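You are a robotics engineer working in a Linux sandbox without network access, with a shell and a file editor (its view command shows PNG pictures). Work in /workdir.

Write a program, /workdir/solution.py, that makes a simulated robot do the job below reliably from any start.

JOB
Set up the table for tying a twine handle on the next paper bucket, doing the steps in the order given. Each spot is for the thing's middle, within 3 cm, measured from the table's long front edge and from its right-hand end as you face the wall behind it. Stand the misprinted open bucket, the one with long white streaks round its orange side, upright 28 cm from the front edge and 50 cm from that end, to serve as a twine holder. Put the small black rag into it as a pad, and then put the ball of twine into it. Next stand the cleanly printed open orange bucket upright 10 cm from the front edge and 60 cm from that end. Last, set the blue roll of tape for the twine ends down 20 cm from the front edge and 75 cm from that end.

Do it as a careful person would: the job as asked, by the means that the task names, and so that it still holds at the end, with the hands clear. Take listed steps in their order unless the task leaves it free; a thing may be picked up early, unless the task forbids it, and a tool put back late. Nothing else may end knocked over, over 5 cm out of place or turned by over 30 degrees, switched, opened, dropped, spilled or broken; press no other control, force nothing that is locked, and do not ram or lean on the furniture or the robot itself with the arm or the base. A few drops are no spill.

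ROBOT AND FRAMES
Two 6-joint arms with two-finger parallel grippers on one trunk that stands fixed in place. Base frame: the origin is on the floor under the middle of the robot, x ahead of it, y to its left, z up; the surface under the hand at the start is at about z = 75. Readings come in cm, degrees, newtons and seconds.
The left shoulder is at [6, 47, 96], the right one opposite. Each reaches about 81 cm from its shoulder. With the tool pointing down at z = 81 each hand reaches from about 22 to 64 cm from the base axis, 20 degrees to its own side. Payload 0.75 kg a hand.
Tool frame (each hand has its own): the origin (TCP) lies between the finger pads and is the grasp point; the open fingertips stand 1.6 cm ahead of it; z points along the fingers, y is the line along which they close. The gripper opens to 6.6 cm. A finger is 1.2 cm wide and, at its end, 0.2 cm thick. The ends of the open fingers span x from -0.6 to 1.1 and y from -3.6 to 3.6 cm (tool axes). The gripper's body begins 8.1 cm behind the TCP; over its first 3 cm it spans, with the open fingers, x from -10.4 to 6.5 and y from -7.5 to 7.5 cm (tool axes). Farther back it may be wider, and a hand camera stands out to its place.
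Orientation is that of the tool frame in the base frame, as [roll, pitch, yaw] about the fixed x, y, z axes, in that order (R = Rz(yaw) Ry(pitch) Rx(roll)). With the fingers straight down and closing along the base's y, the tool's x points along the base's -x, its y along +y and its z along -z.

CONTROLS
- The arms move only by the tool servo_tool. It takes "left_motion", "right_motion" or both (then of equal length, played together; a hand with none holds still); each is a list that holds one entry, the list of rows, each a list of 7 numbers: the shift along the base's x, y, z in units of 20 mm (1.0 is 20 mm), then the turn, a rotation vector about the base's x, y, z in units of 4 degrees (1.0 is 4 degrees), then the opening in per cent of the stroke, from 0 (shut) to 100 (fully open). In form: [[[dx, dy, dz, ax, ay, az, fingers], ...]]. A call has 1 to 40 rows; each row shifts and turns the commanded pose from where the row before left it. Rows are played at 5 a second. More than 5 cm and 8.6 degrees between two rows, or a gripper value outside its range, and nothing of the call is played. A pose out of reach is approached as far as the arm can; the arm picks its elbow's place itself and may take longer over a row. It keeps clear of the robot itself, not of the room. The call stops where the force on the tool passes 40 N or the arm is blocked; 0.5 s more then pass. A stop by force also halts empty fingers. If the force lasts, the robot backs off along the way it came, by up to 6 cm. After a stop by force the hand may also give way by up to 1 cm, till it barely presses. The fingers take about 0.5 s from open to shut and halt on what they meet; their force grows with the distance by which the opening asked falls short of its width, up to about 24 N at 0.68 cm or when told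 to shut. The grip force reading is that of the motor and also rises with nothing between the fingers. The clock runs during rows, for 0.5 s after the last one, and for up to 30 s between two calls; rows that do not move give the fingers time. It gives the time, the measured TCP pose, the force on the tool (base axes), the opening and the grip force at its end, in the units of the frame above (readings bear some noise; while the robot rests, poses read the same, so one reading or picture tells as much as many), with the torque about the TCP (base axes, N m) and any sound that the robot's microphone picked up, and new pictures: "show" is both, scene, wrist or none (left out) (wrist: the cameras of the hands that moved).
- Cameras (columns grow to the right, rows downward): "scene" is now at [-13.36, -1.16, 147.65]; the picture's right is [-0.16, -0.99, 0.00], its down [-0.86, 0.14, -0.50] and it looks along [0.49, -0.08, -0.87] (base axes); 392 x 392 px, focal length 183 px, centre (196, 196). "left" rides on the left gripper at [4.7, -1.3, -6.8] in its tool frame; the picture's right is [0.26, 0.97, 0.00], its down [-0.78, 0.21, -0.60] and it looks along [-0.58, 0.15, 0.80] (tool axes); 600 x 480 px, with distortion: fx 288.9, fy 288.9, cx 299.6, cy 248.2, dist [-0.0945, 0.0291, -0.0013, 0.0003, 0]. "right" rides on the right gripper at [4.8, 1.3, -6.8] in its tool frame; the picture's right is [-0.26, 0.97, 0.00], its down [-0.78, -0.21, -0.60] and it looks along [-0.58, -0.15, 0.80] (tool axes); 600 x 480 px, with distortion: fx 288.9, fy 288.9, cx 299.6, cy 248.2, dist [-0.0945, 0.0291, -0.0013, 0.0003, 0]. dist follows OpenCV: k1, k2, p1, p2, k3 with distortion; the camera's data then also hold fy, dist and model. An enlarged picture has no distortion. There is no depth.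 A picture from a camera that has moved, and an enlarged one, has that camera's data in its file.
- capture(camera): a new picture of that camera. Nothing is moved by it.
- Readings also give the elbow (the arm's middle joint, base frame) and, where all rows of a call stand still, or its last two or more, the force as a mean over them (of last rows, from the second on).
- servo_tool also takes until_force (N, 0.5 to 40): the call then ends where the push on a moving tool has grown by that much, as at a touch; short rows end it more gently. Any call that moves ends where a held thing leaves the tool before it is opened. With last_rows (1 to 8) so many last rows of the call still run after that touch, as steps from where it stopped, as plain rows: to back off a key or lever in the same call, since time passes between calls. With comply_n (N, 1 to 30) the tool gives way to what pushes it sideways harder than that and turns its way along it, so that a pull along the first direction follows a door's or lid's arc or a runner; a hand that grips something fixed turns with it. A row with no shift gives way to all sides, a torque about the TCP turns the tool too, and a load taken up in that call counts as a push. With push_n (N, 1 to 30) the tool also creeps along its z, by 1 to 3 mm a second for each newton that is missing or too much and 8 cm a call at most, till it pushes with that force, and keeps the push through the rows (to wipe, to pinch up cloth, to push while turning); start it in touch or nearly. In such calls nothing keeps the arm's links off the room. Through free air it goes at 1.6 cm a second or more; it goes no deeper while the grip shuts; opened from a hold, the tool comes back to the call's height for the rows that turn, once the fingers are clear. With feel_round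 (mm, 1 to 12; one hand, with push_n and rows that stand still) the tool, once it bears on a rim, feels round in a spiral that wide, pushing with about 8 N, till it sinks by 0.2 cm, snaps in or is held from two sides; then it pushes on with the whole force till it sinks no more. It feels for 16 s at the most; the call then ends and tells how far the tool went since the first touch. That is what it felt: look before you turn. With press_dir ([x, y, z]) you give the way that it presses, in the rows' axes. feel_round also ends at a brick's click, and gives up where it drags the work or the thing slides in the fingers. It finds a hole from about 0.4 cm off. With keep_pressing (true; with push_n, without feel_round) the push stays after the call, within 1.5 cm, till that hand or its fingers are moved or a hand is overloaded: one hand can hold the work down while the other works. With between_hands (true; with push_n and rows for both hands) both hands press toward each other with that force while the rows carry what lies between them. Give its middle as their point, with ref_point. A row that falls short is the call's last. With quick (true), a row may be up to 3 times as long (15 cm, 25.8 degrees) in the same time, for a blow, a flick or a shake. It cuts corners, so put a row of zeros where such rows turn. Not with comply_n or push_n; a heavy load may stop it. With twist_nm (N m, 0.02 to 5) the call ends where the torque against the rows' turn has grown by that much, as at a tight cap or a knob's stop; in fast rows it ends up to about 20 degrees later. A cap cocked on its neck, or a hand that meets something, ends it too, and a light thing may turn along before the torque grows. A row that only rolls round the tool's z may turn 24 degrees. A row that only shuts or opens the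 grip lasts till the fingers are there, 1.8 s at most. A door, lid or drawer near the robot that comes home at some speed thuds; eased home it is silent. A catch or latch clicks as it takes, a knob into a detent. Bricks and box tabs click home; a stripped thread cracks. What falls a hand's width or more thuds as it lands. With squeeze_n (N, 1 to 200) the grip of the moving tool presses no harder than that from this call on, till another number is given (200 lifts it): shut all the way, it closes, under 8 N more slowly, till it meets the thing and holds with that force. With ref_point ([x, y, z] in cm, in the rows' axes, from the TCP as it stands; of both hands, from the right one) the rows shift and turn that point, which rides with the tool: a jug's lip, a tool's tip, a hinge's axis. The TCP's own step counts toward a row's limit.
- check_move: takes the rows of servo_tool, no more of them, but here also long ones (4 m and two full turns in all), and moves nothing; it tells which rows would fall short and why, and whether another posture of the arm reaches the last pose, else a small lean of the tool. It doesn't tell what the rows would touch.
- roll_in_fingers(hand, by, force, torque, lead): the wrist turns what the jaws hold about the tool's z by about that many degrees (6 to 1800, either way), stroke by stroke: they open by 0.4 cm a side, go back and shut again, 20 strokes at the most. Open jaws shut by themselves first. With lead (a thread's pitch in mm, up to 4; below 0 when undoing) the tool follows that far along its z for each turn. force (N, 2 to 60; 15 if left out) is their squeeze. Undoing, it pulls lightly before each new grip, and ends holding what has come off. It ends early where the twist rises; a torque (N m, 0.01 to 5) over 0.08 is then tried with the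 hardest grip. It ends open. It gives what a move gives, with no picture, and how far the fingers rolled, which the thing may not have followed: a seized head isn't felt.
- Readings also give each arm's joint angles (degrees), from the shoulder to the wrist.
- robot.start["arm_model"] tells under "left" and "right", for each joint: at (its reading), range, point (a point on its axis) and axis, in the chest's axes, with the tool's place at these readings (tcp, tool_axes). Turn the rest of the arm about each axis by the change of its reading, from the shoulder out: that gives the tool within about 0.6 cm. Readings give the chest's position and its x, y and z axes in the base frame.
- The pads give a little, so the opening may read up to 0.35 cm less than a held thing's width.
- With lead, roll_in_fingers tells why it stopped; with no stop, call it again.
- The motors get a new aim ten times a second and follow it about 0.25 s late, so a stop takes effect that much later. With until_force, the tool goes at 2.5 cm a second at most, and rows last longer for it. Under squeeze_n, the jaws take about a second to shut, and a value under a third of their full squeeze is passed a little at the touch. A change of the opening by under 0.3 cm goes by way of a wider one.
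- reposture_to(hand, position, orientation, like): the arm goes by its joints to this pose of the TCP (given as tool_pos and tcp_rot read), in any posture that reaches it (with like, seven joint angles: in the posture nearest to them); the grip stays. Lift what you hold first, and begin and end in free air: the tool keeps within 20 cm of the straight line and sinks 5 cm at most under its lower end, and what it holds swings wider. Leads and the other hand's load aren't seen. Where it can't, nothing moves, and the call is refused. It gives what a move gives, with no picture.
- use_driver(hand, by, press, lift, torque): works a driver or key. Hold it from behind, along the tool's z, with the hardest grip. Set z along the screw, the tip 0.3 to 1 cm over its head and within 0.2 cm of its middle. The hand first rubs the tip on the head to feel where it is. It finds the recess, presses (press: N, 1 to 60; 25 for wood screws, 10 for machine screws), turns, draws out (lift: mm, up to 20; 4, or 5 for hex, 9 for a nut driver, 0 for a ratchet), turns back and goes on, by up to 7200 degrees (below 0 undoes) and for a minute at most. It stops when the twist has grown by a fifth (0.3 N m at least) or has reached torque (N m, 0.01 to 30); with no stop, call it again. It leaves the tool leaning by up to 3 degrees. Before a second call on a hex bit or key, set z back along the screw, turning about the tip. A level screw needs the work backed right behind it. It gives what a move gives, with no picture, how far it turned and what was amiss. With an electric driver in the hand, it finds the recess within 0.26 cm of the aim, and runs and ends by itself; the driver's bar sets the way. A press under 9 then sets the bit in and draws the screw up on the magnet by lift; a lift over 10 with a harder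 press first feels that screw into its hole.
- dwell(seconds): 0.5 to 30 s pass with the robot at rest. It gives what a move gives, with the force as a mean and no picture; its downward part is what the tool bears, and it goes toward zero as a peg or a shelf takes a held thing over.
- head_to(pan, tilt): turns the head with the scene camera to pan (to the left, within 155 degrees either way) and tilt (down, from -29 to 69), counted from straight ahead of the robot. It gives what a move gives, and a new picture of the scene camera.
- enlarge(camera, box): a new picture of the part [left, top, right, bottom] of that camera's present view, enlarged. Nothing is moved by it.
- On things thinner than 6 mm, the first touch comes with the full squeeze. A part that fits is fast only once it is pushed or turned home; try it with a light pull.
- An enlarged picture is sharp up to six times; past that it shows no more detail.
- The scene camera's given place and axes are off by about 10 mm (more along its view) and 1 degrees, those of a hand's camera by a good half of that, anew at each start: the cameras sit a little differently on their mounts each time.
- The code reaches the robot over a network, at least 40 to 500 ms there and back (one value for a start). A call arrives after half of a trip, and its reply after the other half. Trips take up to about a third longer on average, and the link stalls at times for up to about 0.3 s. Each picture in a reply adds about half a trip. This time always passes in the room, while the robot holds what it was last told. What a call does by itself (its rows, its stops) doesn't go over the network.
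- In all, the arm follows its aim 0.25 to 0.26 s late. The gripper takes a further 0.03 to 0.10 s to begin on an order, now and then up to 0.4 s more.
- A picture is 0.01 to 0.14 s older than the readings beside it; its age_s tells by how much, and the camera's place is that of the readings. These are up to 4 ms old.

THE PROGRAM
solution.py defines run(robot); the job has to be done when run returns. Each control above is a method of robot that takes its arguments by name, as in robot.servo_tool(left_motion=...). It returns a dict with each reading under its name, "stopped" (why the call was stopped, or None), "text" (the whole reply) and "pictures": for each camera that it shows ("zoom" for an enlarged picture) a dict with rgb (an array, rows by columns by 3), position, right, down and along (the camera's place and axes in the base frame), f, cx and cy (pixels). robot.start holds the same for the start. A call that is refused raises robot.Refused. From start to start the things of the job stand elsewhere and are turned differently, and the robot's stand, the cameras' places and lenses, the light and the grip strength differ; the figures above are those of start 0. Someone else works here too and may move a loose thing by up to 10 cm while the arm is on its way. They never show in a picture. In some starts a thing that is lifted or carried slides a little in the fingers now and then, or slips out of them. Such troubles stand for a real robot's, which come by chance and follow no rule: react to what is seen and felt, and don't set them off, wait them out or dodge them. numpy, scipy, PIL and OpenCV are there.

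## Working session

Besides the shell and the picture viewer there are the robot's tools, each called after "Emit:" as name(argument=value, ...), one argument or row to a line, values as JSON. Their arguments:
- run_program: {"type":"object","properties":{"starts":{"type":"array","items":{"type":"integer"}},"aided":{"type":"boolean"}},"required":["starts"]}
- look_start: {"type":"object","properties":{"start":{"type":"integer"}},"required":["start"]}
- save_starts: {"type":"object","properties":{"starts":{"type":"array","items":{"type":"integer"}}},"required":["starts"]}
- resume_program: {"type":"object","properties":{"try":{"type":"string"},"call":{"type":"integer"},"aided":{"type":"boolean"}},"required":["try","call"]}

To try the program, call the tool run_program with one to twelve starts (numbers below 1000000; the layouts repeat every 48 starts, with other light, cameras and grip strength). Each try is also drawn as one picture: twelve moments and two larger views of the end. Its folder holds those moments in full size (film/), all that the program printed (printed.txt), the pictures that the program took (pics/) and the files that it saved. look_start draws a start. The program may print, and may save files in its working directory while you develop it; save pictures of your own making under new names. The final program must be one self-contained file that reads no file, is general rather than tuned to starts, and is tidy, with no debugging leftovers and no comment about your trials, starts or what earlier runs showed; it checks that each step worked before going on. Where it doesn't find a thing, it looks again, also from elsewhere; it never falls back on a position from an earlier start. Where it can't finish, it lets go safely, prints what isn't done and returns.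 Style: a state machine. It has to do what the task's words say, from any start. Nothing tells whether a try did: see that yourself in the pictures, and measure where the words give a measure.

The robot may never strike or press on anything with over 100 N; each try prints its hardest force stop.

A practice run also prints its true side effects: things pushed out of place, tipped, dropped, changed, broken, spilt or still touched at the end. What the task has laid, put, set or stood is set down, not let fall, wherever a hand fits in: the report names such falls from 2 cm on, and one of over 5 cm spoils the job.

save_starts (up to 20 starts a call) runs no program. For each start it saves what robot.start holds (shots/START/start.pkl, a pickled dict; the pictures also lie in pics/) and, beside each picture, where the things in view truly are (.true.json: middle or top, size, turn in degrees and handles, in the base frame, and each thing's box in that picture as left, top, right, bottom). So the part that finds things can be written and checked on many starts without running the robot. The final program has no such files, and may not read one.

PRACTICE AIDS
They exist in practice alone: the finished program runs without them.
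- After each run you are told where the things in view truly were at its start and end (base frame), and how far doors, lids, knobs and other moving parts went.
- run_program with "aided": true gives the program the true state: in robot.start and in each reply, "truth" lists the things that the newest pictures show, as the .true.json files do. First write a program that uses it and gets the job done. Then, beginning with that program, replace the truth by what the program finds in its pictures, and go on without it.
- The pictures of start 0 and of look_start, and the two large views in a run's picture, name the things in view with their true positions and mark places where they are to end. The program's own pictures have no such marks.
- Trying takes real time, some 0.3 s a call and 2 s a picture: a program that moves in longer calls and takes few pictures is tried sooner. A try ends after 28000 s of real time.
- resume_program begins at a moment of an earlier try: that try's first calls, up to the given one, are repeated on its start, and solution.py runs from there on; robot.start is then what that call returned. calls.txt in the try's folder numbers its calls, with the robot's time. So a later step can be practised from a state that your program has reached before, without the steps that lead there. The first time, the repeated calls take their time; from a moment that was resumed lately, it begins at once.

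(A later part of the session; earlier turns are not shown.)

```bash
cd /workdir && ls && wc -l src/*.py && cat dev/build.sh && cat src/e_plan.py
```

```text
dev
pics
runs
shots
solution.py
src
start0
  260 src/a_base.py
   75 src/b_arm.py
  242 src/c_find.py
  268 src/d_hand.py
  384 src/e_plan.py
  374 src/f_job.py
 1603 total
#!/bin/bash
cd /workdir
if [ "$1" = final ]; then cat src/*.py > solution.py; else cat src/*.py dev/tail.py > solution.py; fi
python3 -c "import ast;ast.parse(open('solution.py').read())"; wc -l solution.py
# ---------------------------------------------------------------- things and how to take them

def grip_axes(z, y):
    z = unit(z)
    y = unit(y - z * (y * z).sum(-1, keepdims=True))
    return np.stack([np.cross(y, z), y, z], -1)


def leanings(side, place, amounts):
    """Tool axes at every yaw, leaning by each amount about towards the shoulder."""
    yaw, amount, swing = options(np.arange(0, 360, 15), amounts, (-40, 0, 40))
    lean = np.radians(amount)[:, None] * heading(bearing(place[:2] - SHOULDER[side][:2]) + swing - 90)
    return tool_axes(lean, yaw), amount


def wall_grips(middle, radius, slope, leans):
    """Grips all round a ring's wall, with one finger inside it and one outside."""
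    around, flip, lean = options(np.arange(0, 360, 15), (-1, 1), leans)
    out = heading(around)
    R = grip_axes(-UP - out * np.tan(np.radians(slope)), out * flip[:, None]) @ turn(np.outer(np.radians(lean), (0, 1, 0)))
    return middle + radius * out, R, (lean / 20) ** 2


class Thing:
    """Something that the job moves, to a spot on the table or (with no spot) into the holder.

    Each kind tells its radius and top, the opening that takes it, the widths that mean it is held,
    and the distances from its grip at which the hand looks at it. What goes into the holder also tells
    the opening that releases it there, and how far aside from the middle it is best put.
    """
    level = False                            # carried low and without tilting
    slack = 0.0                              # how far over its rest it is let go, to come out of the fingertips
    distances = (15, 6)

    def __init__(self, name, spot=None):
        self.name, self.spot = name, spot
        self.place, self.done, self.tries, self.failed_grips = None, False, 0, []

    def posts(self):
        """Upright cylinders (x, y, radius, top) that enclose it."""
        return [(*self.place, self.radius, self.top)]

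    def take_nearest(self, places):
        if places:
            self.place = min(places, key=lambda place: 0 if self.place is None else norm(place - self.place))
        return bool(places)


class Bucket(Thing):
    radius, top, opening, widths, level = RIM_R, RIM_Z, 70, (-1, 0.8), True
    distances = (13, 6)
    covered = np.zeros((0, 2))               # where something lies on its floor, counted from its middle

    def outline(self):
        rings = [ring(wall_radius(z) + 0.25, z, 24) for z in np.linspace(TABLE_Z, RIM_Z, 4)]
        return at_height(self.place, 0) + np.concatenate(rings)

    def grips(self, side):
        return wall_grips(at_height(self.place, RIM_Z - 2), RIM_R - 0.4, 5.7, (-30, -20, -10, 0, 10, 20, 30))

    def find(self, colours, area, table):
        others = [thing.place for thing in table.buckets() if thing is not self]
        return self.take_nearest([place for place in find_buckets(colours, area)
                                  if all(norm(place - other) > RIM_R + 2 for other in others)])


class Tape(Thing):
    radius, top, opening, widths, level = TAPE_R, TAPE_Z, 70, (1.1, 2.8), True

    def outline(self):
        return at_height(self.place, 0) + np.r_[ring(TAPE_R, TABLE_Z, 16), ring(TAPE_R, TAPE_Z, 16)]

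    def grips(self, side):
        return wall_grips(at_height(self.place, TABLE_Z + 2.3), (TAPE_R + CORE_R) / 2, 3, np.arange(-45, 46, 15))

    def find(self, colours, area, table):
        return self.take_nearest(find_tapes(table.unhidden(colours), area))


class Ball(Thing):
    radius, top, opening, widths = BALL_R, TABLE_Z + 2 * BALL_R, 100, (4.25, 6.4)
    release, slack = 100, 0.6
    aside = 3.0                              # it would roll to the holder's wall, and so is set down there

    def outline(self):
        rings = [ring(BALL_R * np.cos(a), BALL_R * np.sin(a), 10) for a in np.radians((-85, -45, 0, 45, 85))]
        return at_height(self.place, TABLE_Z + BALL_R) + np.concatenate(rings)

    def grips(self, side):
        """It is wider than the gripper opens, so the fingertips take it above its middle."""
        R, lean = leanings(side, self.place, np.arange(0, 46, 7.5))
        return at_height(self.place, TABLE_Z + BALL_R) - R @ (0.28, 0, 3.05), R, (lean / 25) ** 2

    def find(self, colours, area, table):
        return self.take_nearest(find_balls(table.unhidden(colours), area))

    def patch_in(self, colours, bucket):
        return floor_patch(colours, colours.twine, bucket.place, FLOOR_Z + 2 + BALL_R, 0.12)


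class Rag(Thing):
    radius, top, opening, widths = 5.5, TABLE_Z + 2.8, 100, (0.3, 4.5)
    release, aside = 55, 0.0
    axis = np.array([0.0, 1.0, 0.0])

    def posts(self):
        return [(*(self.place + along * self.axis[:2]), 3.2, self.top) for along in (-2.5, 0, 2.5)]

    def outline(self):
        axes = np.stack([self.axis, np.cross(UP, self.axis), UP], -1)
        return placed(box(np.linspace(-5, 5, 5), (-2.5, 0, 2.5), (-1.3, 1.3)), at_height(self.place, RAG_Z), axes)

    def grips(self, side):
        """Across the roll near one end, leaning along it, so that it reaches down into the holder later."""
        end, flip, along, across, skew = (a[:, None] for a in options(
            (-1, 1), (-1, 1), (20, 33, 45), np.arange(-35, 36, 5), (-20, -10, 0, 10, 20)))
        axis = end * self.axis
        beside = np.cross(axis, UP)
        R = grip_axes(axis * np.tan(np.radians(along)) + beside * np.tan(np.radians(across)) - UP,
                      flip * (beside + axis * np.tan(np.radians(skew))))
        p = at_height(self.place, RAG_Z + 0.5) - 3 * axis - beside * np.tan(np.radians(across))
        rise = np.degrees(np.arcsin(R[:, 2, 1]))
        return p, R, (rise / 11) ** 2 + ((along[:, 0] - 33) / 15) ** 2 + (skew[:, 0] / 15) ** 2

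    def find(self, colours, area, table):
        for middle, axis, (length, width), whole in find_rags(table.unhidden(colours), area, table.top()):
            if whole and length < 15 and width < 10:
                self.place, self.axis = middle, axis if axis @ self.axis > 0 else -axis
                return True
            if self.place is None or norm(middle - self.place) < 3.5:
                self.place = middle if self.place is None else self.place
                return True
        return False

    def patch_in(self, colours, bucket):
        return floor_patch(colours, ramp(colours.light, -1.0, -1.3), bucket.place, FLOOR_Z + 1.3, 0.15)


class Table:
    """What is known of the table and of what is on it."""

    def __init__(self, things):
        self.things, self.corner, self.stacks, self.heap = things, None, [], np.zeros((0, 2))

    def top(self):
        return self.corner + 1, self.corner + (70, 200)

    def work_area(self):
        return self.corner + (3, 5), self.corner + (58, 95)

    def goal(self, thing):
        return None if thing.spot is None else self.corner + thing.spot

    def buckets(self):
        return [thing for thing in self.things if isinstance(thing, Bucket) and thing.place is not None]

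    def unhidden(self, colours):
        return colours.behind([bucket.outline() for bucket in self.buckets()])

    def gap(self, points, without=()):
        """Least distance from each set of points to the robot's stand, the wall and what is on the table."""
        x, y, z = points[..., :1], points[..., 1:2], points[..., 2:]

        def apart(out, up):
            return (np.hypot(out.clip(0), up.clip(0)) + np.maximum(out, up).clip(max=0)).min((-1, -2), initial=50)

        def distance(posts):
            posts = np.reshape(posts, (-1, 4))
            return apart(np.hypot(x - posts[:, 0], y - posts[:, 1]) - posts[:, 2], z - posts[:, 3])

        solid = [post for thing in self.things if thing.place is not None and thing not in without for post in thing.posts()]
        solid += [(*place, RIM_R + 2.5, TABLE_Z + 29) for place in self.stacks]
        solid += [(*shoulder[:2], 8, shoulder[2] + 3) for shoulder in SHOULDER.values()]
        soft = [(*place, 1.0, TABLE_Z + 2) for place in self.heap]
        gaps = [distance(solid), distance(soft).clip(0) + 0.8, apart(x - STAND_X, z - STAND_Z)]
        if self.corner is not None:
            gaps.append(self.corner[0] + TABLE_DEPTH - x.max((-1, -2)))
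        return np.min(gaps, 0)


# ---------------------------------------------------------------- planning

HANDOVER_COST = 9.0                          # of setting a thing down once more, for the other hand


class Hold:
    """A thing in the fingers: the pose in which it was taken, and its shape in the tool frame."""

    def __init__(self, thing, p, R):
        self.thing, self.p, self.R = thing, p, R
        self.arm = p - at_height(thing.place, 0)
        self.points = (thing.outline() - p) @ R

    def standing_at(self, places, turns):
        """Poses that put the thing at those places (z: its height over the table), turned by those degrees."""
        spin = turn(np.outer(np.radians(turns), UP))
        return places + spin @ self.arm, spin @ self.R


def crowding(gap):
    return np.where(gap > 0.1, 8 * ramp(gap, 3.5, 0) ** 3, np.inf)


def poor_sight(hand, table, p, R):
    """Cost of pointing the hand's camera towards the window on the left, or past the cloth."""
    camera = placed(hand.mount[1][None], p, R)
    rays = placed(unit(box((-0.8, -0.45, 0.45, 0.8), (-0.7, -0.3), 1)) @ hand.mount[0], np.zeros(3), R)
    hits = camera + rays * (camera[..., 2:] - TABLE_Z) / np.maximum(-rays[..., 2:], 0.1)
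    front = STAND_X if table.corner is None else table.corner[0]
    return ramp((R @ hand.mount[0][2])[..., 1], 0, 0.6) + 2 * ramp(hits[..., 0], front + 8, front).mean(-1) ** 2


def alike(R, other):
    return (R * other).sum((1, 2)) > 1 + 2 * np.cos(np.radians(25))


def cheapest(cost, count):
    order = np.argsort(cost)[:count]
    return order[np.isfinite(cost[order])]


def approach_cost(hand, table, thing, p, R):
    """Cost of the room that the open hand has at those grips of a thing, and on its way there."""
    fingers, body = hand.fingers(p, R, thing.opening), hand.body(p, R)
    gaps = [body[..., 2].min(-1) - TABLE_Z, table.gap(body) + 1]
    for back in (0, 5, 10):
        gaps.append(table.gap(np.concatenate([fingers, body], -2) - back * R[:, None, :, 2], [thing]))
    return crowding(np.min(gaps, 0))


def grips_of(hand, thing):
    """A thing's grips, raised where a fingertip would meet the table, and their costs."""
    p, R, cost = thing.grips(hand.side)
    lowest = hand.fingers(p, R, thing.opening)[..., 2].min(-1)
    return p + np.outer((TABLE_Z + 0.25 - lowest).clip(0), UP), R, cost


def plan_standing(hand, table, hold, place):
    """Best way to stand a held thing on the table: (cost, p, R)."""
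    p, R = hold.standing_at(at_height(place, hold.thing.slack), np.arange(0, 360, 10))
    turned = abs(posture(hand.side, p, R)[1] - posture(hand.side, hold.p, hold.R)[1])
    cost = hand.strain(p + 3 * UP * hold.thing.level, R) + approach_cost(hand, table, hold.thing, p, R) + turned / 90
    return cost.min(), p[cost.argmin()], R[cost.argmin()]


def plan_inserting(hand, table, hold, holder):
    """Best way to lay a held thing into the holder, as low as the hand fits in: (cost, p, R)."""
    def lowest(points, margin):
        radii = np.array([FOOT_R - 0.1, RIM_R - 0.45, RIM_R - 0.4, RIM_R + 2 * margin, RIM_R + 2 * margin + 0.3]) - margin
        floor = np.interp(norm(points[..., :2] - holder.place), radii, (TABLE_Z, RIM_Z, RIM_Z + 0.1, RIM_Z + 0.1, TABLE_Z + 2))
        return (floor - points[..., 2]).max(-1)

    thing = hold.thing
    axes, _ = leanings(hand.side, holder.place, np.r_[0:15:5, 15:30:2.5, 30:51:5])
    offsets = np.r_[ring(0, 0, 1), ring(1.2, 0, 6), ring(2.2, 0, 8), ring(3.0, 0, 15)]
    offsets = offsets[norm(offsets) < thing.aside + 2.5]
    padding = 2 * (norm(offsets[:, None, :2] - holder.covered) < 2.5).sum(-1) * CELL ** 2 / (np.pi * 2.5 ** 2)
    R, offset, pad = np.repeat(axes, len(offsets), 0), np.tile(offsets, (len(axes), 1)), np.tile(padding, len(axes))
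    middle = R @ hold.points.mean(0)
    height = middle[:, 2] - (R[:, 2] @ hold.points.T).min(-1)
    p = at_height(holder.place, FLOOR_Z + 0.3) + offset + np.outer(height + pad, UP) - middle
    cost = (hand.strain(p + 2 * UP, R) + 0.5 * poor_sight(hand, table, p, R) + 4 * ramp(height, 4.6, 5.6)
            + 0.7 * abs(norm(offset) - thing.aside))
    use = cheapest(cost + 2 * pad + norm((p - 8 * R[..., 2])[:, :2] - holder.place), 3000)
    p, R, cost, pad = p[use], R[use], cost[use], pad[use]
    shape = np.concatenate([hand.fingers(p, R, thing.release), placed(hand.housing, p, R)], -2)
    fall = np.maximum(lowest(shape, 0.6), lowest(placed(hold.points, p, R), 0.6)).clip(0)
    drop = fall + 0.7 * pad
    p, cost = p + np.outer(fall.clip(thing.slack), UP), np.where(fall + pad < 4.6, cost + drop + 0.8 * drop ** 2, np.inf)
    use = cheapest(cost, 60)
    if not len(use):
        return np.inf, None, None
    p, R = p[use], R[use]
    cost = cost[use] + crowding(table.gap(hand.body(p, R), [thing, holder]))
    return cost.min(), p[cost.argmin()], R[cost.argmin()]


def plan_putting(hand, table, hold, place):
    if place is None:
        return plan_inserting(hand, table, hold, table.things[0])
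    return plan_standing(hand, table, hold, place)


def plan_move(hand, table, thing, place):
    """Best of a thing's grips for taking it to a place (None: into the holder): (cost, its number)."""
    p, R, cost = grips_of(hand, thing)
    cost = cost + hand.strain(p + 3 * UP * thing.level, R) + poor_sight(hand, table, p - 6 * R[..., 2], R)
    for side, failed in thing.failed_grips:
        cost += 2 * (side == hand.side) * alike(R, failed)
    use = cheapest(cost, 200)
    if not len(use):
        return np.inf, None
    cost = cost[use] + approach_cost(hand, table, thing, p[use], R[use])
    best = np.inf, None
    for _ in range(8):
        i = cost.argmin()
        if cost[i] >= best[0]:
            break
        total = cost[i] + plan_putting(hand, table, Hold(thing, p[use[i]], R[use[i]]), place)[0]
        best = min(best, (total, use[i]), key=lambda plan: plan[0])
        cost[alike(R[use], R[use[i]])] = np.inf
    return best


def free_places(table, thing, cost_of, count):
    """Places with room for a thing and the hand round it, the cheapest first."""
    places = table_grid(*zip(table.corner + (thing.radius + 3, 20), table.corner + (45, 90)), 2).reshape(-1, 3)
    room = table.gap(places[:, None], [thing]) - thing.radius
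    cost = np.where(room > 2, cost_of(places[:, :2]) + 10 * ramp(room, 7, 2), np.inf)
    return places[cheapest(cost, count), :2]


def plan_step(hands, table, thing):
    """Hand, grip and place for a thing's next move: to its goal, or to where the other hand takes it over."""
    goal = table.goal(thing)
    plans = [(*plan_move(hand, table, thing, goal), hand, goal) for hand in hands]
    if min(plan[0] for plan in plans) > HANDOVER_COST:
        def farther_shoulder(places):
            return np.max([norm(places - shoulder[:2]) for shoulder in SHOULDER.values()], 0)

        for place in free_places(table, thing, farther_shoulder, 3):
            moved = copy.copy(thing)
            moved.place = place
            later = copy.copy(table)
            later.things = [moved if other is thing else other for other in table.things]
            for first, second in (hands, hands[::-1]):
                cost, grip = plan_move(first, table, thing, place)
                if np.isfinite(cost) and norm(place - thing.place) > 5:
                    plans.append((cost + HANDOVER_COST + plan_move(second, later, moved, goal)[0], grip, first, place))
    cost, grip, hand, place = min(plans, key=lambda plan: plan[0])
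    if not np.isfinite(cost):
        raise Setback(f"no hand can move the {thing.name} from where it is")
    return hand, grip, place


def plan_view(hand, table, point, distance, slant):
    """A pose from which the hand's camera sees a point past the fingers, slant degrees off plumb: (cost, p, R)."""
    R, _ = leanings(hand.side, point, np.arange(-20, 51, 10))
    ray = unit((0, -0.36, 1)) @ hand.mount[0]
    p = point - R @ (hand.mount[1] + distance * ray)
    turned = abs(posture(hand.side, p, R)[1] - posture(hand.side, *hand.pose())[1])
    askew = np.arccos(-(R @ ray)[:, 2].clip(-1, 1)) - np.radians(slant)
    cost = hand.strain(p, R) + 20 * askew ** 2 + poor_sight(hand, table, p, R) + turned / 120
    shape = np.concatenate([hand.fingers(p, R, 100), hand.body(p, R), placed(hand.load, p, R)], -2)
    cost += crowding(table.gap(shape) - 2)
    return cost.min(), p[cost.argmin()], R[cost.argmin()]


def shortfall(p, gap, wanted):
    """How far a path falls short of the wanted room, beyond what its two ends do."""
    from_ends = np.minimum(gap[0] + 0.3 * norm(p - p[0]), gap[-1] + 0.3 * norm(p - p[-1]))
    return (np.minimum(wanted, from_ends) - gap).clip(0).max()


def plan_travel(hand, table, p, R, without=()):
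    """The lowest way to a pose that clears everything: the rise that begins it, and the rest."""
    start, ways = hand.pose(), []
    for height in (0, 94, 98, 103, 108, 113):
        over = [(at_height(q, max(q[2], height)), axes) for q, axes in (start, (p, R))]
        legs = [hand.eased(*hand.between(*keys)) for keys in ((start, over[0]), (*over, (p, R)))]
        path = [np.concatenate(part) for part in zip(*legs)]
        shape = np.concatenate([hand.fingers(*path, 100), hand.body(*path), placed(hand.load, *path)], -2)
        gap = np.minimum(table.gap(shape, without), shape[..., 2].min(-1) - TABLE_Z)
        ways.append((10 * shortfall(path[0], gap, 3.0) + 0.05 * len(gap), legs))
    return min(ways, key=lambda way: way[0])[1]


def plan_level_carry(hand, table, hold, p, R):
    """The lowest way to carry a thing level to over where the pose stands it, round or over what is between."""
    start = hand.pose()
    ends = [at_height(q + axes @ hold.R.T @ -hold.arm, 0) for q, axes in (start, (p, R))]
    yaws = [posture(hand.side, *pose)[1] for pose in ((hold.p, hold.R), start, (p, R))]
    share = np.linspace(0, 1, int(max(norm(ends[1] - ends[0]) / 1.2, abs(yaws[2] - yaws[1]) / 4)) + 3)[:, None]
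    aside, ways = np.cross(UP, unit(ends[1] - ends[0])), []
    for lift, bow in zip(*options((2.5, 5, 10, 18), (0, -3, 3, -7, 7, -12, 12))):
        places = ends[0] + share * (ends[1] - ends[0]) + bow * np.sin(np.pi * share) * aside + lift * UP
        path = hold.standing_at(places, yaws[1] - yaws[0] + share[:, 0] * (yaws[2] - yaws[1]))
        shape = np.concatenate([hand.fingers(*path, 0), hand.body(*path), placed(hold.points, *path)], -2)
        short = shortfall(path[0], table.gap(shape, [hold.thing]), 1.8)
        off_table = (table.corner[0] + FOOT_R - places[1:-1, 0]).clip(0).max()
        ways.append((10 * short + off_table + 0.4 * lift + 0.1 * abs(bow) + min(hand.strain(*path).max(), 6), path))
    return min(ways, key=lambda way: way[0])[1]
```

```bash
cd /workdir && cat src/f_job.py
```

```text
# ---------------------------------------------------------------- the job

GOOD, STILL_GOOD = 1.2, 2.4                  # distance from its spot: of a thing just put down, and later on
STREAKED = 0.4                               # streakiness that parts the two buckets
MOST_TRIES = 10


def corners(area, z):
    return box(*zip(*area), z)


class Job:
    """A state machine: each state is a method that returns the next one, or None at the end."""

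    def __init__(self, robot):
        self.rig = Rig(robot)
        self.head, self.hands = Head(self.rig), [Hand(self.rig, "right"), Hand(self.rig, "left")]
        self.holder = Bucket("misprinted bucket", (28, 50))
        self.clean = Bucket("clean bucket", (10, 60))
        self.table = Table([self.holder, Rag("rag"), Ball("ball of twine"), self.clean, Tape("tape", (20, 75))])
        self.thing = self.hand = self.hold = self.grip = self.target = None
        self.setbacks = 0

    def run(self):
        state = self.survey
        while state:
            try:
                state = state()
            except Setback as setback:
                print(f"Setback: {setback}.")
                self.setbacks += 1
                state = self.recover if state != self.give_up else None
        for thing in self.table.things:
            if not thing.done:
                print(f"Not done: the {thing.name} is not in its place.")

    # Moves and looks that several states share.

    def travel(self, hand, p, R):
        carried = [self.thing] if self.hold and hand is self.hand else []
        rise, rest = plan_travel(hand, self.table, p, R, carried)
        speed = 1.6 if carried else 3.2
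        if len(rise[0]) > 1:
            hand.follow(rise, speed)
            hand.settle(rise[0][-1], 1.5)
        hand.follow(rest, speed)

    def park(self, *hands):
        for hand in hands:
            if norm(hand.pose()[0] - PARK[hand.side]) > 3:
                self.travel(hand, PARK[hand.side], DOWN)

    def use(self, hand):
        self.park(*[other for other in self.hands if other is not hand])
        self.hand = hand

    def view(self, point, hands=None, distance=30, slant=0):
        """Looks at a point with the hand that sees it best; None if none can."""
        plans = [(*plan_view(hand, self.table, point, distance, slant), hand) for hand in hands or self.hands]
        cost, p, R, hand = min(plans, key=lambda plan: plan[0])
        if not np.isfinite(cost):
            return None
        self.use(hand)
        self.travel(hand, p, R)
        return hand.look()

    def look_past(self, hand, place):
        """What the scene camera sees round a place, past that hand's arm."""
        return self.head.look(corners((place - 18, place + 18), (TABLE_Z, RIM_Z))).hide(*hand.silhouettes())

    def views_of_table(self):
        """Hand pictures of the work area, from one place after another."""
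        for spot in ((30, 65), (30, 40), (12, 60), (30, 85), (42, 25), (48, 55), (12, 30), (12, 85)):
            colours = self.view(at_height(self.table.corner + spot, TABLE_Z), distance=38)
            if colours:
                yield colours

    def streaks(self, bucket, hand):
        """Streakiness of a bucket as that hand's camera (None: the scene camera) sees it; None if it does not."""
        if hand:
            colours = self.view(at_height(bucket.place, TABLE_Z + 7), [hand], distance=38, slant=45)
        else:
            colours = self.head.look(bucket.outline())
        if not self.find_near(bucket, colours):
            return None
        away = norm(bucket.place - colours.view.C[:2])
        nearer = [other.outline() for other in self.table.buckets() if norm(other.place - colours.view.C[:2]) < away - 1]
        return streakiness(colours.behind(nearer), bucket.place)

    def holder_is_streaked(self):
        """Whether the bucket taken for the holder has the streaks, from as many sides as it takes to tell."""
        self.park(*self.hands)
        lead = 0.0
        for hand in (None, *self.hands):
            for bucket, sign in ((self.holder, 1), (self.clean, -1)):
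                score = self.streaks(bucket, hand)
                lead += 0 if score is None else sign * (score - STREAKED)
            if abs(lead) > 0.35:
                return lead > 0
        raise Setback("the two buckets cannot be told apart")

    def find_near(self, thing, colours, reach=13):
        return bool(colours) and thing.find(colours, (thing.place - reach, thing.place + reach), self.table)

    def offset(self, thing):
        return norm(thing.place - self.table.goal(thing))

    def withdraw(self):
        """Opens the hand and backs it out of whatever is round its fingers."""
        thing, hand = self.thing, self.hand
        inside = thing.spot is None and norm(hand.pose()[0][:2] - self.holder.place) < RIM_R
        hand.grip(thing.release if inside else thing.opening)
        self.hold, hand.load = None, np.zeros((0, 3))
        if isinstance(thing, Ball) and hand.pose()[0][2] < thing.top + 7:
            self.shed()
        p, R = hand.pose()
        away, height = (UP, RIM_Z + 7) if inside else (unit(UP - R[:, 2]), thing.top + 11)
        if p[2] < height - 2:
            clear = p + away * (height - p[2]) / away[2]
            hand.follow(hand.eased(*hand.between((p, R), (clear, R))), 1.5)
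            hand.settle(clear, 1.5)

    def shed(self):
        """Lifts the open fingers just off the ball, and works them if it is wedged between their tips."""
        hand = self.hand
        hand.settle(hand.pose()[0] + 1.8 * UP, 0.5)
        for _ in range(3):
            if hand.grip(60) < self.thing.widths[0]:
                return
            hand.grip(100)

    # The states.

    def survey(self):
        """Finds the true poses of the cameras and the corner of the table that the spots are measured from."""
        buckets = []
        for hand in self.hands:
            colours = None if hand.cloths else hand.look(self.rig.robot.start["pictures"][hand.side], buckets)
            for point in ((48, 0.5 * PARK[hand.side][1]), (42, 0), (55, 0.7 * PARK[hand.side][1])):
                colours = colours or self.view(at_height(point, TABLE_Z), [hand], distance=42)
            if not colours:
                raise Setback(f"the {hand.side} camera does not make out the tablecloth")
            buckets += find_buckets(colours, ((20, -35), (65, 40)))
            if hand.side == "right":
                self.table.corner = find_corner(colours)
        for point, yaw in (((33, -24, 108), -70), ((30, -15, 110), -30), ((38, -30, 108), -100)):
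            if self.table.corner is None:
                self.travel(self.hands[0], np.array(point, float), tool_axes(np.zeros(3), np.array(yaw)))
                self.table.corner = find_corner(self.hands[0].look())
        if self.table.corner is None:
            raise Setback("the corner of the table does not show")
        self.park(*self.hands)
        area = corners(self.table.work_area(), TABLE_Z)
        if not any(self.head.aim(pan, tilt, area, buckets) for pan, tilt in ((5, 50), (-5, 56), (12, 44))):
            raise Setback("the scene camera does not make out the tablecloth")
        beside = self.table.corner + (5, 90), self.table.corner + (32, 122)
        self.table.stacks = find_stack(self.head.look(corners(beside, (TABLE_Z, TABLE_Z + 30))), beside)[:1]
        return self.identify

    def identify(self):
        """Finds the two open buckets and tells them apart by the streaks."""
        area = self.table.work_area()
        self.park(*self.hands)
        overview = self.head.look(corners(area, TABLE_Z))
        places, views = find_buckets(overview, area), self.views_of_table()
        while len(places) < 2:
            colours = next(views, None)
            if colours is None:
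                raise Setback("two open buckets do not show")
            places += [new for new in find_buckets(colours, area) if all(norm(new - old) > RIM_R for old in places)]
        self.holder.place, self.clean.place = places[:2]
        if not self.holder_is_streaked():
            self.holder.place, self.clean.place = self.clean.place, self.holder.place
        for thing in self.table.things[1:]:
            thing.find(overview, area, self.table)
        heap = find_heap(self.table.unhidden(overview), area)
        self.table.heap = heap[self.table.gap(at_height(heap, TABLE_Z)[:, None]) > 3]
        self.thing = self.holder
        return self.reach

    def choose(self):
        """Looks over the table with the hands clear, and takes up the first step that does not hold."""
        self.grip = None
        self.park(*self.hands)
        area = self.table.work_area()
        overview = self.head.look(corners(area, TABLE_Z))
        for thing in sorted(self.table.things, key=lambda thing: not isinstance(thing, Bucket)):
            if thing.spot is None and thing.done:
                continue
            seen = thing.find(overview, area, self.table)
            if thing.done and seen and self.offset(thing) > STILL_GOOD:
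                print(f"The {thing.name} is no longer on its spot.")
                thing.done = False
        self.thing = next((thing for thing in self.table.things if not thing.done), None)
        if self.thing is None:
            print("The table is set up.")
            return None
        return self.search if self.thing.place is None else self.reach

    def search(self):
        """Looks for a lost thing: in the holder if it belongs there, then all over the table."""
        thing = self.thing
        if thing.spot is None and thing.tries and self.in_holder(thing):
            return self.choose
        for colours in self.views_of_table():
            if thing.find(colours, self.table.work_area(), self.table):
                return self.reach
        print(f"The {thing.name} is nowhere to be seen.")
        thing.tries += MOST_TRIES // 2
        return self.choose if thing.tries < MOST_TRIES else self.give_up

    def reach(self):
        """Brings a hand close over the thing, looking from two distances whether it is still there."""
        thing = self.thing
        thing.tries += 1
        if thing.tries > MOST_TRIES:
            return self.give_up
        hand, number, self.target = plan_step(self.hands, self.table, thing)
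        self.use(hand)
        hand.opening = thing.opening
        for distance in thing.distances:
            p, R = self.grip = [part[number] for part in grips_of(hand, thing)[:2]]
            planned = thing.place
            if distance == thing.distances[0]:
                self.travel(hand, p - distance * R[:, 2], R)
            else:
                hand.follow(hand.eased(*hand.between(hand.pose(), (p - distance * R[:, 2], R))), 1.5)
            if not self.find_near(thing, hand.look()):
                thing.failed_grips.append((hand.side, R))
                return self.check
            if thing.spot is not None and self.offset(thing) < GOOD:
                return self.check
            if norm(thing.place - planned) > 1.5:
                print(f"The {thing.name} is {norm(thing.place - planned):.0f} cm from where it was seen.")
                return self.reach
        self.grip = [part[number] for part in grips_of(hand, thing)[:2]]
        return self.take

    def take(self):
        """Closes the fingers on the thing and lifts it off the table."""
        thing, hand, (p, R) = self.thing, self.hand, self.grip
        if not hand.lower(p - 0.6 * R[:, 2], R) or hand.settle(p, 0.25) > 0.9:
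            raise Setback(f"the hand did not get down to the {thing.name}")
        if isinstance(thing, Bucket) and rim_share(hand.look(), at_height(thing.place, RIM_Z - 0.15)) < 0.55:
            raise Setback(f"the wall of the {thing.name} is not between the fingers")
        if not thing.widths[0] < hand.grip(0) < thing.widths[1]:
            raise Setback(f"the fingers missed the {thing.name}")
        self.hold = Hold(thing, at_height(p, hand.pose()[0][2]), R)
        hand.load = np.zeros((0, 3)) if thing.level else self.hold.points
        self.lift(2.5)
        return self.carry

    def lift(self, height):
        p, R = self.hand.pose()
        self.hand.follow(self.hand.between((p, R), (at_height(p, self.hold.p[2] + height + 1), R)), 1.0)
        self.hand.settle(at_height(p, self.hold.p[2] + height), 1.0)
        self.confirm_hold()

    def still_holds(self):
        thing, hand = self.thing, self.hand
        if not thing.widths[0] < hand.width() < thing.widths[1]:
            return False
        if isinstance(thing, Bucket):
            colours = hand.look()
            rim = placed(self.hold.points[-24:], *hand.pose()).mean(0)
            return max(rim_share(colours, rim - slid * UP) for slid in (0.3, 1.3)) > 0.55
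        return True

    def confirm_hold(self):
        if not self.still_holds():
            raise Setback(f"the {self.thing.name} is not in the fingers")

    def carry(self):
        """Takes the thing to over its place."""
        thing, hand = self.thing, self.hand
        cost, p, R = plan_putting(hand, self.table, self.hold, self.target)
        if not np.isfinite(cost):
            raise Setback(f"there is no way to put the {thing.name} down there")
        if thing.level:
            path = plan_level_carry(hand, self.table, self.hold, p, R)
            if path[0][0, 2] > hand.pose()[0][2] + 2:
                self.lift(path[0][0, 2] - self.hold.p[2])
            hand.follow(path, 1.5)
        elif self.target is not None:
            self.travel(hand, p + 4 * UP, R)
            hand.look()
        else:
            over = RIM_Z + 3.5 - placed(hand.load, p, R)[:, 2].min()
            self.travel(hand, p + over * UP, R)
            planned = self.holder.place
            if not (self.find_near(self.holder, hand.look()) or self.find_near(self.holder, self.look_past(hand, planned))):
                self.park(hand)
                if not self.find_near(self.holder, self.look_past(hand, planned)):
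                    raise Setback("the holder does not show")
            if self.offset(self.holder) > STILL_GOOD:
                self.holder.done = False
                raise Setback("the holder is no longer on its spot")
            p = p + at_height(self.holder.place - planned, 0)
            if norm(p + over * UP - hand.pose()[0]) > 2:
                self.travel(hand, p + over * UP, R)
        self.confirm_hold()
        self.grip = p, R
        return self.put

    def put(self):
        """Sets the thing down and takes the hand away."""
        thing, hand, (p, R) = self.thing, self.hand, self.grip
        if hand.lower(p, R) and self.target is not None:
            hand.settle(at_height(hand.pose()[0], p[2]), 0.35)
        if hand.pose()[0][2] > p[2] + 2.5:
            raise Setback(f"something is in the way of the {thing.name}")
        if not thing.level:
            hand.unload()
        thing.place = self.target
        self.withdraw()
        return self.check

    def in_holder(self, thing):
        for distance in (28, 34, 24):
            colours = self.view(at_height(self.holder.place, FLOOR_Z + 2), distance=distance)
            patch = thing.patch_in(colours, self.holder) if self.find_near(self.holder, colours) else None
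            if patch is not None:
                if len(patch):
                    thing.place, thing.done, self.holder.covered = None, True, patch
                    print(f"The {thing.name} is in the holder.")
                break
        return thing.done

    def check(self):
        """Finds out where the thing is now, and whether that is its place."""
        thing = self.thing
        if thing.place is None:
            if thing.spot is None:
                self.in_holder(thing)
        elif not (self.find_near(thing, self.hand.look())
                  or self.find_near(thing, self.view(at_height(thing.place, thing.top - 2)))):
            thing.place = None
        elif thing.spot is not None and self.offset(thing) < (GOOD if thing.tries < 4 else STILL_GOOD):
            thing.done = True
            print(f"The {thing.name} stands {self.offset(thing):.1f} cm from its spot.")
        return self.choose

    def recover(self):
        """After a setback: sets down what is still held, frees the hand and starts the step anew."""
        if self.setbacks > 2 * MOST_TRIES:
            return self.give_up
        if self.thing is None:
            return self.survey if self.head.correction is None else self.identify
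        if self.hold and self.still_holds():
            self.thing.tries += 1
            if self.thing.tries > MOST_TRIES:
                return self.give_up
            here = placed(self.hold.points, *self.hand.pose()).mean(0)[:2]
            if self.thing.tries % 2 == 0 or not self.holder.done and self.thing.spot is None:
                self.target = free_places(self.table, self.thing, lambda places: norm(places - here), 1)[0]
            return self.carry
        if self.grip:
            self.thing.failed_grips.append((self.hand.side, self.hold.R if self.hold else self.grip[1]))
        if self.hold:
            self.thing.place = placed(self.hold.points, *self.hand.pose()).mean(0)[:2]
        self.withdraw()
        return self.check

    def give_up(self):
        """Sets down what is held where the hand is, and takes the hands away."""
        if self.hold:
            p, R = self.hand.pose()
            self.hand.lower(at_height(p, self.hold.p[2]), R)
            self.withdraw()
        self.park(*self.hands)


def run(robot):
    Job(robot).run()
```

```bash
cd /workdir && cat src/a_base.py src/b_arm.py
```

```text
"""Sets up the table for tying a twine handle on a paper bucket.

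The checks of the tablecloth serve as a ruler: every picture is registered to
them, which gives the true pose of its camera, and so of the hand that bears it.
All lengths are in cm, all places in the base frame as the cloth fixes it.
"""
import copy

import cv2
import numpy as np
from scipy.ndimage import grey_dilation, grey_opening, map_coordinates, white_tophat
from scipy.optimize import least_squares
from scipy.spatial.transform import Rotation

TABLE_Z, TABLE_DEPTH = 75.0, 72.0
CHECK = 4.242                                # period of the cloth's pattern
UP = np.array([0.0, 0.0, 1.0])
DOWN = np.diag([-1.0, 1.0, -1.0])            # tool axes with the fingers down


def unit(v):
    v = np.asarray(v, float)
    return v / np.maximum(np.linalg.norm(v, axis=-1, keepdims=True), 1e-9)


def norm(v):
    return np.linalg.norm(v, axis=-1)


def turn(vector):
    """Matrix of a rotation vector in radians (or of an array of them)."""
    return Rotation.from_rotvec(np.reshape(vector, (-1, 3))).as_matrix().reshape(np.shape(vector) + (3,))


def rotvec(matrix):
    return Rotation.from_matrix(matrix).as_rotvec()


def heading(degrees):
    a = np.radians(degrees)
    return np.stack([np.cos(a), np.sin(a), np.zeros_like(a)], -1)


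def at_height(xy, z):
    xy = np.asarray(xy, float)[..., :2]
    return np.concatenate([xy, np.full(xy.shape[:-1] + (1,), float(z))], -1)


def ring(radius, z, count):
    return radius * heading(np.arange(count) * 360.0 / count) + z * UP


def blur(image, sigma):
    return cv2.GaussianBlur(np.asarray(image, np.float32), (0, 0), sigma)


def lookup(image, uv):
    return map_coordinates(image, [uv[..., 1], uv[..., 0]], order=1, mode="nearest")


def wrap(value, period):
    return (value + period / 2) % period - period / 2


def ramp(value, zero, one):
    return np.clip((value - zero) / (one - zero), 0, 1).astype(np.float32)


def bearing(v):
    return np.degrees(np.arctan2(v[..., 1], v[..., 0]))


def options(*choices):
    """Every combination of the choices, as one flat array for each."""
    return [a.ravel().astype(float) for a in np.meshgrid(*choices, indexing="ij")]


def box(xs, ys, zs):
    return np.stack(options(xs, ys, zs), -1)


def placed(points, p, R):
    """Points of the tool frame in the base frame, for one pose of the tool or an array of poses."""
    return points @ np.swapaxes(R, -1, -2) + p[..., None, :]


# ---------------------------------------------------------------- pictures

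class View:
    """A picture with the pose (R: rows right, down, along; C: place) of its camera."""

    def __init__(self, picture):
        self.rgb = picture["rgb"]
        self.R = Rotation.from_matrix([picture[k] for k in ("right", "down", "along")]).as_matrix()
        self.C = np.array(picture["position"], float)
        self.f = np.array([picture["f"], picture.get("fy", picture["f"])], float)
        self.centre = np.array([picture["cx"], picture["cy"]], float) - 0.5
        self.dist = np.array(picture.get("dist", np.zeros(5)), float)
        self.size = np.array(self.rgb.shape[1::-1])
        self.smooth = blur(self.rgb, 0.8)
        self.cloth_colour = None

    def project(self, points):
        c = (np.asarray(points, float) - self.C) @ self.R.T
        depth = np.maximum(c[..., 2], 1e-3)
        x, y = c[..., 0] / depth, c[..., 1] / depth
        k1, k2, p1, p2, k3 = self.dist
        r2 = np.minimum(x * x + y * y, 2.5)
        k = 1 + r2 * (k1 + r2 * (k2 + r2 * k3))
        u = x * k + 2 * p1 * x * y + p2 * (r2 + 2 * x * x)
        v = y * k + 2 * p2 * x * y + p1 * (r2 + 2 * y * y)
        return np.clip(np.stack([u, v], -1) * self.f + self.centre, -9999, 9999)

    def rays(self, uv):
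        uv = np.asarray(uv, float)
        matrix = np.array([[self.f[0], 0, self.centre[0]], [0, self.f[1], self.centre[1]], [0, 0, 1]])
        flat = cv2.undistortPointsIter(uv.reshape(-1, 1, 2), matrix, self.dist, None, None, (3, 20, 1e-6))
        flat = flat.reshape(-1, 2)
        return unit(np.c_[flat, np.ones(len(flat))] @ self.R).reshape(uv.shape[:-1] + (3,))

    def on_plane(self, uv, z):
        d = self.rays(uv)
        return self.C + d * ((z - self.C[2]) / np.minimum(d[..., 2:], -1e-3))

    def inside(self, uv, margin=1):
        return np.all((uv >= margin) & (uv <= self.size - 1 - margin), -1)

    def sample(self, image, grid):
        """The image's values at a 2-D array of points in space; 0 outside the picture."""
        uv = self.project(grid).astype(np.float32)
        return cv2.remap(image, uv[..., 0], uv[..., 1], cv2.INTER_LINEAR)


def table_grid(x_range, y_range, step, z=TABLE_Z):
    x, y = np.meshgrid(np.arange(*x_range, step), np.arange(*y_range, step), indexing="ij")
    return np.stack([x, y, np.full_like(x, z)], -1)


def robust_solve(rows, values, weights, damping):
    x = np.zeros(rows.shape[1])
    for _ in range(5):
        residual = values - rows @ x
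        spread = max(1.5 * np.median(abs(residual)), 0.01)
        w = weights / (1 + (residual / spread / 2) ** 2)
        x = np.linalg.solve(rows.T @ (rows * w[:, None]) + damping * np.eye(len(x)), rows.T @ (values * w))
    return x, spread


def fit_cloth(view, rough):
    """Turns and lifts the camera till the checks lie square and at their true size.

    Returns (phase of the pattern in x and y, area of cloth used), or None with
    the view left as it was.
    """
    before = view.R, view.C
    log = np.log(view.smooth + 4)
    tint = log[..., 2] - log[..., 0]
    lit = (view.smooth.mean(2) > 0.3 * np.percentile(view.smooth, 75)) & (view.smooth.max(2) < 250)
    grid = table_grid((15, 100), (-65, 65), CHECK / 8)
    k = 2 * np.pi / CHECK
    waves = [np.exp(-1j * k * grid[..., i]) for i in (0, 1)]
    coarse_rounds = 6 if rough else 3
    usable = lit
    for round_ in range(coarse_rounds + 3):
        mask = cv2.erode(usable.astype(np.float32), np.ones((5, 5), np.uint8), borderValue=0)
        seen = view.sample(np.dstack([tint * mask, mask]), grid)
        dx, dy, dz = np.moveaxis(grid - view.C, -1, 0)
        w = (seen[..., 1] > 0.99) & (view.f[0] * CHECK * -dz / (dx * dx + dy * dy + dz * dz) > 5)
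        signal = np.clip(seen[..., 0] - blur(seen[..., 0] * w, 5) / (blur(w, 5) + 1e-3), -0.15, 0.15) * w
        sigma = 5 if round_ < coarse_rounds else 7
        energy = np.sqrt(blur(signal ** 2, sigma) * blur(w, sigma)) + 1e-3
        local = [(blur(signal * e.real, sigma) + 1j * blur(signal * e.imag, sigma)) / energy for e in waves]
        good = np.clip((np.minimum(*map(abs, local)) - 0.2) / 0.15, 0, 1) * w * (blur(w, sigma) > 0.6)
        if (good > 0).sum() < 200:
            view.R, view.C = before
            return None
        usable = lit & (abs(tint - np.median(seen[..., 0][good > 0])) < 0.3)
        slopes = [np.stack([-dx * dy / dz, dz + dx * dx / dz, -dy, -dx / dz], -1),
                  np.stack([-dz - dy * dy / dz, dx * dy / dz, dx, -dy / dz], -1)]
        parts = []
        if round_ < coarse_rounds:           # from the phase steps between neighbours
            for z, slope in zip(local, slopes):
                for a, b in ((np.s_[4::2, ::2], np.s_[:-4:2, ::2]), (np.s_[::2, 4::2], np.s_[::2, :-4:2])):
                    both = good[a] * good[b]
                    use = both > 0
                    parts.append(((slope[a] - slope[b])[use], np.angle(z[a] * z[b].conj())[use] / k, both[use]))
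        else:                                # from the phase itself
            use = good > 0
            phase = np.array([np.angle((z * good).sum()) for z in local])
            for i, (z, slope) in enumerate(zip(local, slopes)):
                rows = np.c_[slope[use], np.tile(np.eye(2)[i], (use.sum(), 1))]
                parts.append((rows, np.angle(z[use] * np.exp(-1j * phase[i])) / k, good[use]))
        rows, values, weights = (np.concatenate(p) for p in zip(*parts))
        if len(values) < 30:
            view.R, view.C = before
            return None
        step, spread = robust_solve(rows, values, weights, 1e-3)
        view.R = view.R @ turn(step[:3]).T
        view.C = view.C + step[3] * UP
    area = good.sum() * (CHECK / 8) ** 2
    if spread > 0.09 or area < 150 or norm(rotvec(view.R.T @ before[0])) > 0.25 or abs(view.C[2] - before[1][2]) > 4:
        view.R, view.C = before
        return None
    view.cloth_colour = np.median(view.sample(view.smooth, grid)[good > 0], 0)
    return phase / k + step[4:], area


def finger_outline():
    """Points on the outline of the open fingers (tool frame), with its direction and side there."""
    points, tangents, sides = [], [], []
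    for side in (-1, 1):
        a, b = np.array([0.76, 3.275 * side, 1.58]), np.array([-0.205, 3.275 * side, 1.58])
        outer, inner = np.array([0.21, 0.417 * side, -1]), np.array([-0.352, 0.096 * side, -1])
        edges = ((a + [0, 0.235 * side, 0], outer, np.linspace(0.25, 2.6, 12), 1),
                 (a, b - a, np.linspace(0.2, 0.8, 6), -1),
                 (b, inner, np.linspace(0.25, 4.0, 12), -1))
        for start, direction, steps, sense in edges:
            points += [start + t * direction for t in steps]
            tangents += [sense * direction] * len(steps)
            sides += [side] * len(steps)
    return np.array(points), np.array(tangents), np.array(sides)


def fit_mount(picture, mount):
    """The hand camera's pose in the tool frame, from the open fingers in its picture; None if unclear."""
    view = View(picture)
    grey = view.smooth.mean(2)
    points, tangents, sides = finger_outline()

    def outline(x):
        view.R, view.C = mount[0] @ turn(x[3:]).T, mount[1] + x[:3]
        uv = view.project(points)
        along = unit(view.project(points + 0.05 * tangents) - uv)
        return uv, np.c_[along[:, 1], -along[:, 0]] * sides[:, None]

    _, normal = outline(np.zeros(6))
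    axis = np.arange(-1.7, 1.71, 0.1)
    shifts = np.stack(np.meshgrid(axis, axis, axis), -1).reshape(-1, 3)
    uv = view.project(points - shifts[:, None])
    log = np.log(blur(grey, 1.2) + 8)
    within = lookup(log, uv - 3 * normal)
    score = (np.clip(lookup(log, uv + 3 * normal) - within, -0.3, 0.8) - 0.1 * within).mean(1)
    x = np.r_[shifts[score.argmax()], 0, 0, 0]
    for reach in (5, 3):
        uv, normal = outline(x)
        steps = np.arange(-reach, reach + 0.01, 0.25)
        line = uv[:, None] + normal[:, None] * steps[:, None]
        rise = lookup(grey, line + normal[:, None]) - lookup(grey, line - normal[:, None])
        best = (rise * np.exp(-lookup(grey, line - 3 * normal[:, None]) / 40)).argmax(1)
        edge, clear = uv + normal * steps[best, None], rise[np.arange(len(uv)), best] > 5
        fit = least_squares(lambda x: np.r_[((outline(x)[0] - edge) * normal).sum(1) * clear / 0.5,
                                            x[:3] / 0.45, x[3:] / 0.007], x, loss="soft_l1")
        x = fit.x
    agree = clear & (abs(fit.fun[:len(points)]) < 2.5)
    if min(agree[sides == side].mean() for side in (-1, 1)) < 0.6:
        return None
    outline(x)
    return view.R, view.C


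# ---------------------------------------------------------------- arms

SHOULDER = {"left": np.array([6.0, 47.0, 96.0]), "right": np.array([6.0, -47.0, 96.0])}
STAND_X, STAND_Z = 18.3, 83.8                # front and top of the plate that bears the arms, with a margin
UPPER_ARM, FOREARM, HAND_LENGTH = 30.6, 30.0, 20.0
FULL_OPENING = 6.6


def arm_points(side, p, R):
    """Elbow and wrist of an arm whose tool has that pose (arrays of poses work too)."""
    wrist = p - HAND_LENGTH * R[..., 2]
    span = wrist - SHOULDER[side]
    length = np.minimum(norm(span), UPPER_ARM + FOREARM - 0.01)[..., None]
    along = unit(span)
    above = unit(UP - along * along[..., 2:])
    foot = (length ** 2 + UPPER_ARM ** 2 - FOREARM ** 2) / (2 * length)
    return SHOULDER[side] + along * foot + above * np.sqrt(np.maximum(UPPER_ARM ** 2 - foot ** 2, 0)), wrist


def jacobian(side, p, R):
    """Shift and turn of the tool for a turn of each joint."""
    elbow, wrist = arm_points(side, p, R)
    hinge, forearm = unit(np.cross(UP, wrist - SHOULDER[side])), unit(wrist - elbow)
    joints = ((SHOULDER[side], UP), (SHOULDER[side], hinge), (elbow, hinge), (wrist, forearm),
              (wrist, unit(np.cross(forearm, R[:, 2]))), (wrist, R[:, 2]))
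    return np.array([np.r_[np.cross(axis, p - point), axis] for point, axis in joints]).T


class PoseError:
    """How the true pose of a tool differs from its reading.

    A Gaussian process: offsets of the joints, plus a part that changes with the posture.
    """
    JOINTS = np.radians([1.5, 1.0, 1.0, 2.5, 2.5, 3.0]) ** 2
    COMMON = np.array([0.5, 0.5, 0.2, 0.005, 0.005, 0.005]) ** 2
    LOCAL = np.array([0.25, 0.25, 0.2, 0.012, 0.012, 0.012]) ** 2
    NOISE = np.array([0.06, 0.06, 0.05, 0.003, 0.003, 0.003]) ** 2

    def __init__(self, side):
        self.side = side
        self.poses, self.errors, self.noise, self.weights = [], [], [], None

    def describe(self, p, R):
        return np.r_[p, 12 * R.ravel()], jacobian(self.side, p, R)

    def kernel(self, a, b):
        near = np.exp(-norm(a[0] - b[0]) / 20)
        return (a[1] * self.JOINTS) @ b[1].T + np.diag(self.COMMON + self.LOCAL * near)

    def add(self, read, true, doubt):
        self.poses = self.poses[-24:] + [self.describe(*read)]
        self.errors = self.errors[-24:] + [np.r_[true[0] - read[0], rotvec(true[1] @ read[1].T)]]
        self.noise = [n * 1.5 for n in self.noise[-24:]] + [self.NOISE * doubt]
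        gram = np.block([[self.kernel(a, b) for b in self.poses] for a in self.poses])
        noise = np.minimum(np.concatenate(self.noise), np.tile(25 * self.NOISE, len(self.noise)))
        self.weights = np.linalg.solve(gram + np.diag(noise), np.concatenate(self.errors))

    def at(self, p, R):
        if self.weights is None:
            return np.zeros(6)
        here = self.describe(p, R)
        return np.hstack([self.kernel(here, b) for b in self.poses]) @ self.weights

    def to_true(self, p, R):
        e = self.at(p, R)
        return p + e[:3], turn(e[3:]) @ R

    def to_read(self, p, R):
        read = p, R
        for _ in range(2):
            e = self.at(*read)
            read = p - e[:3], turn(-e[3:]) @ R
        return read
```

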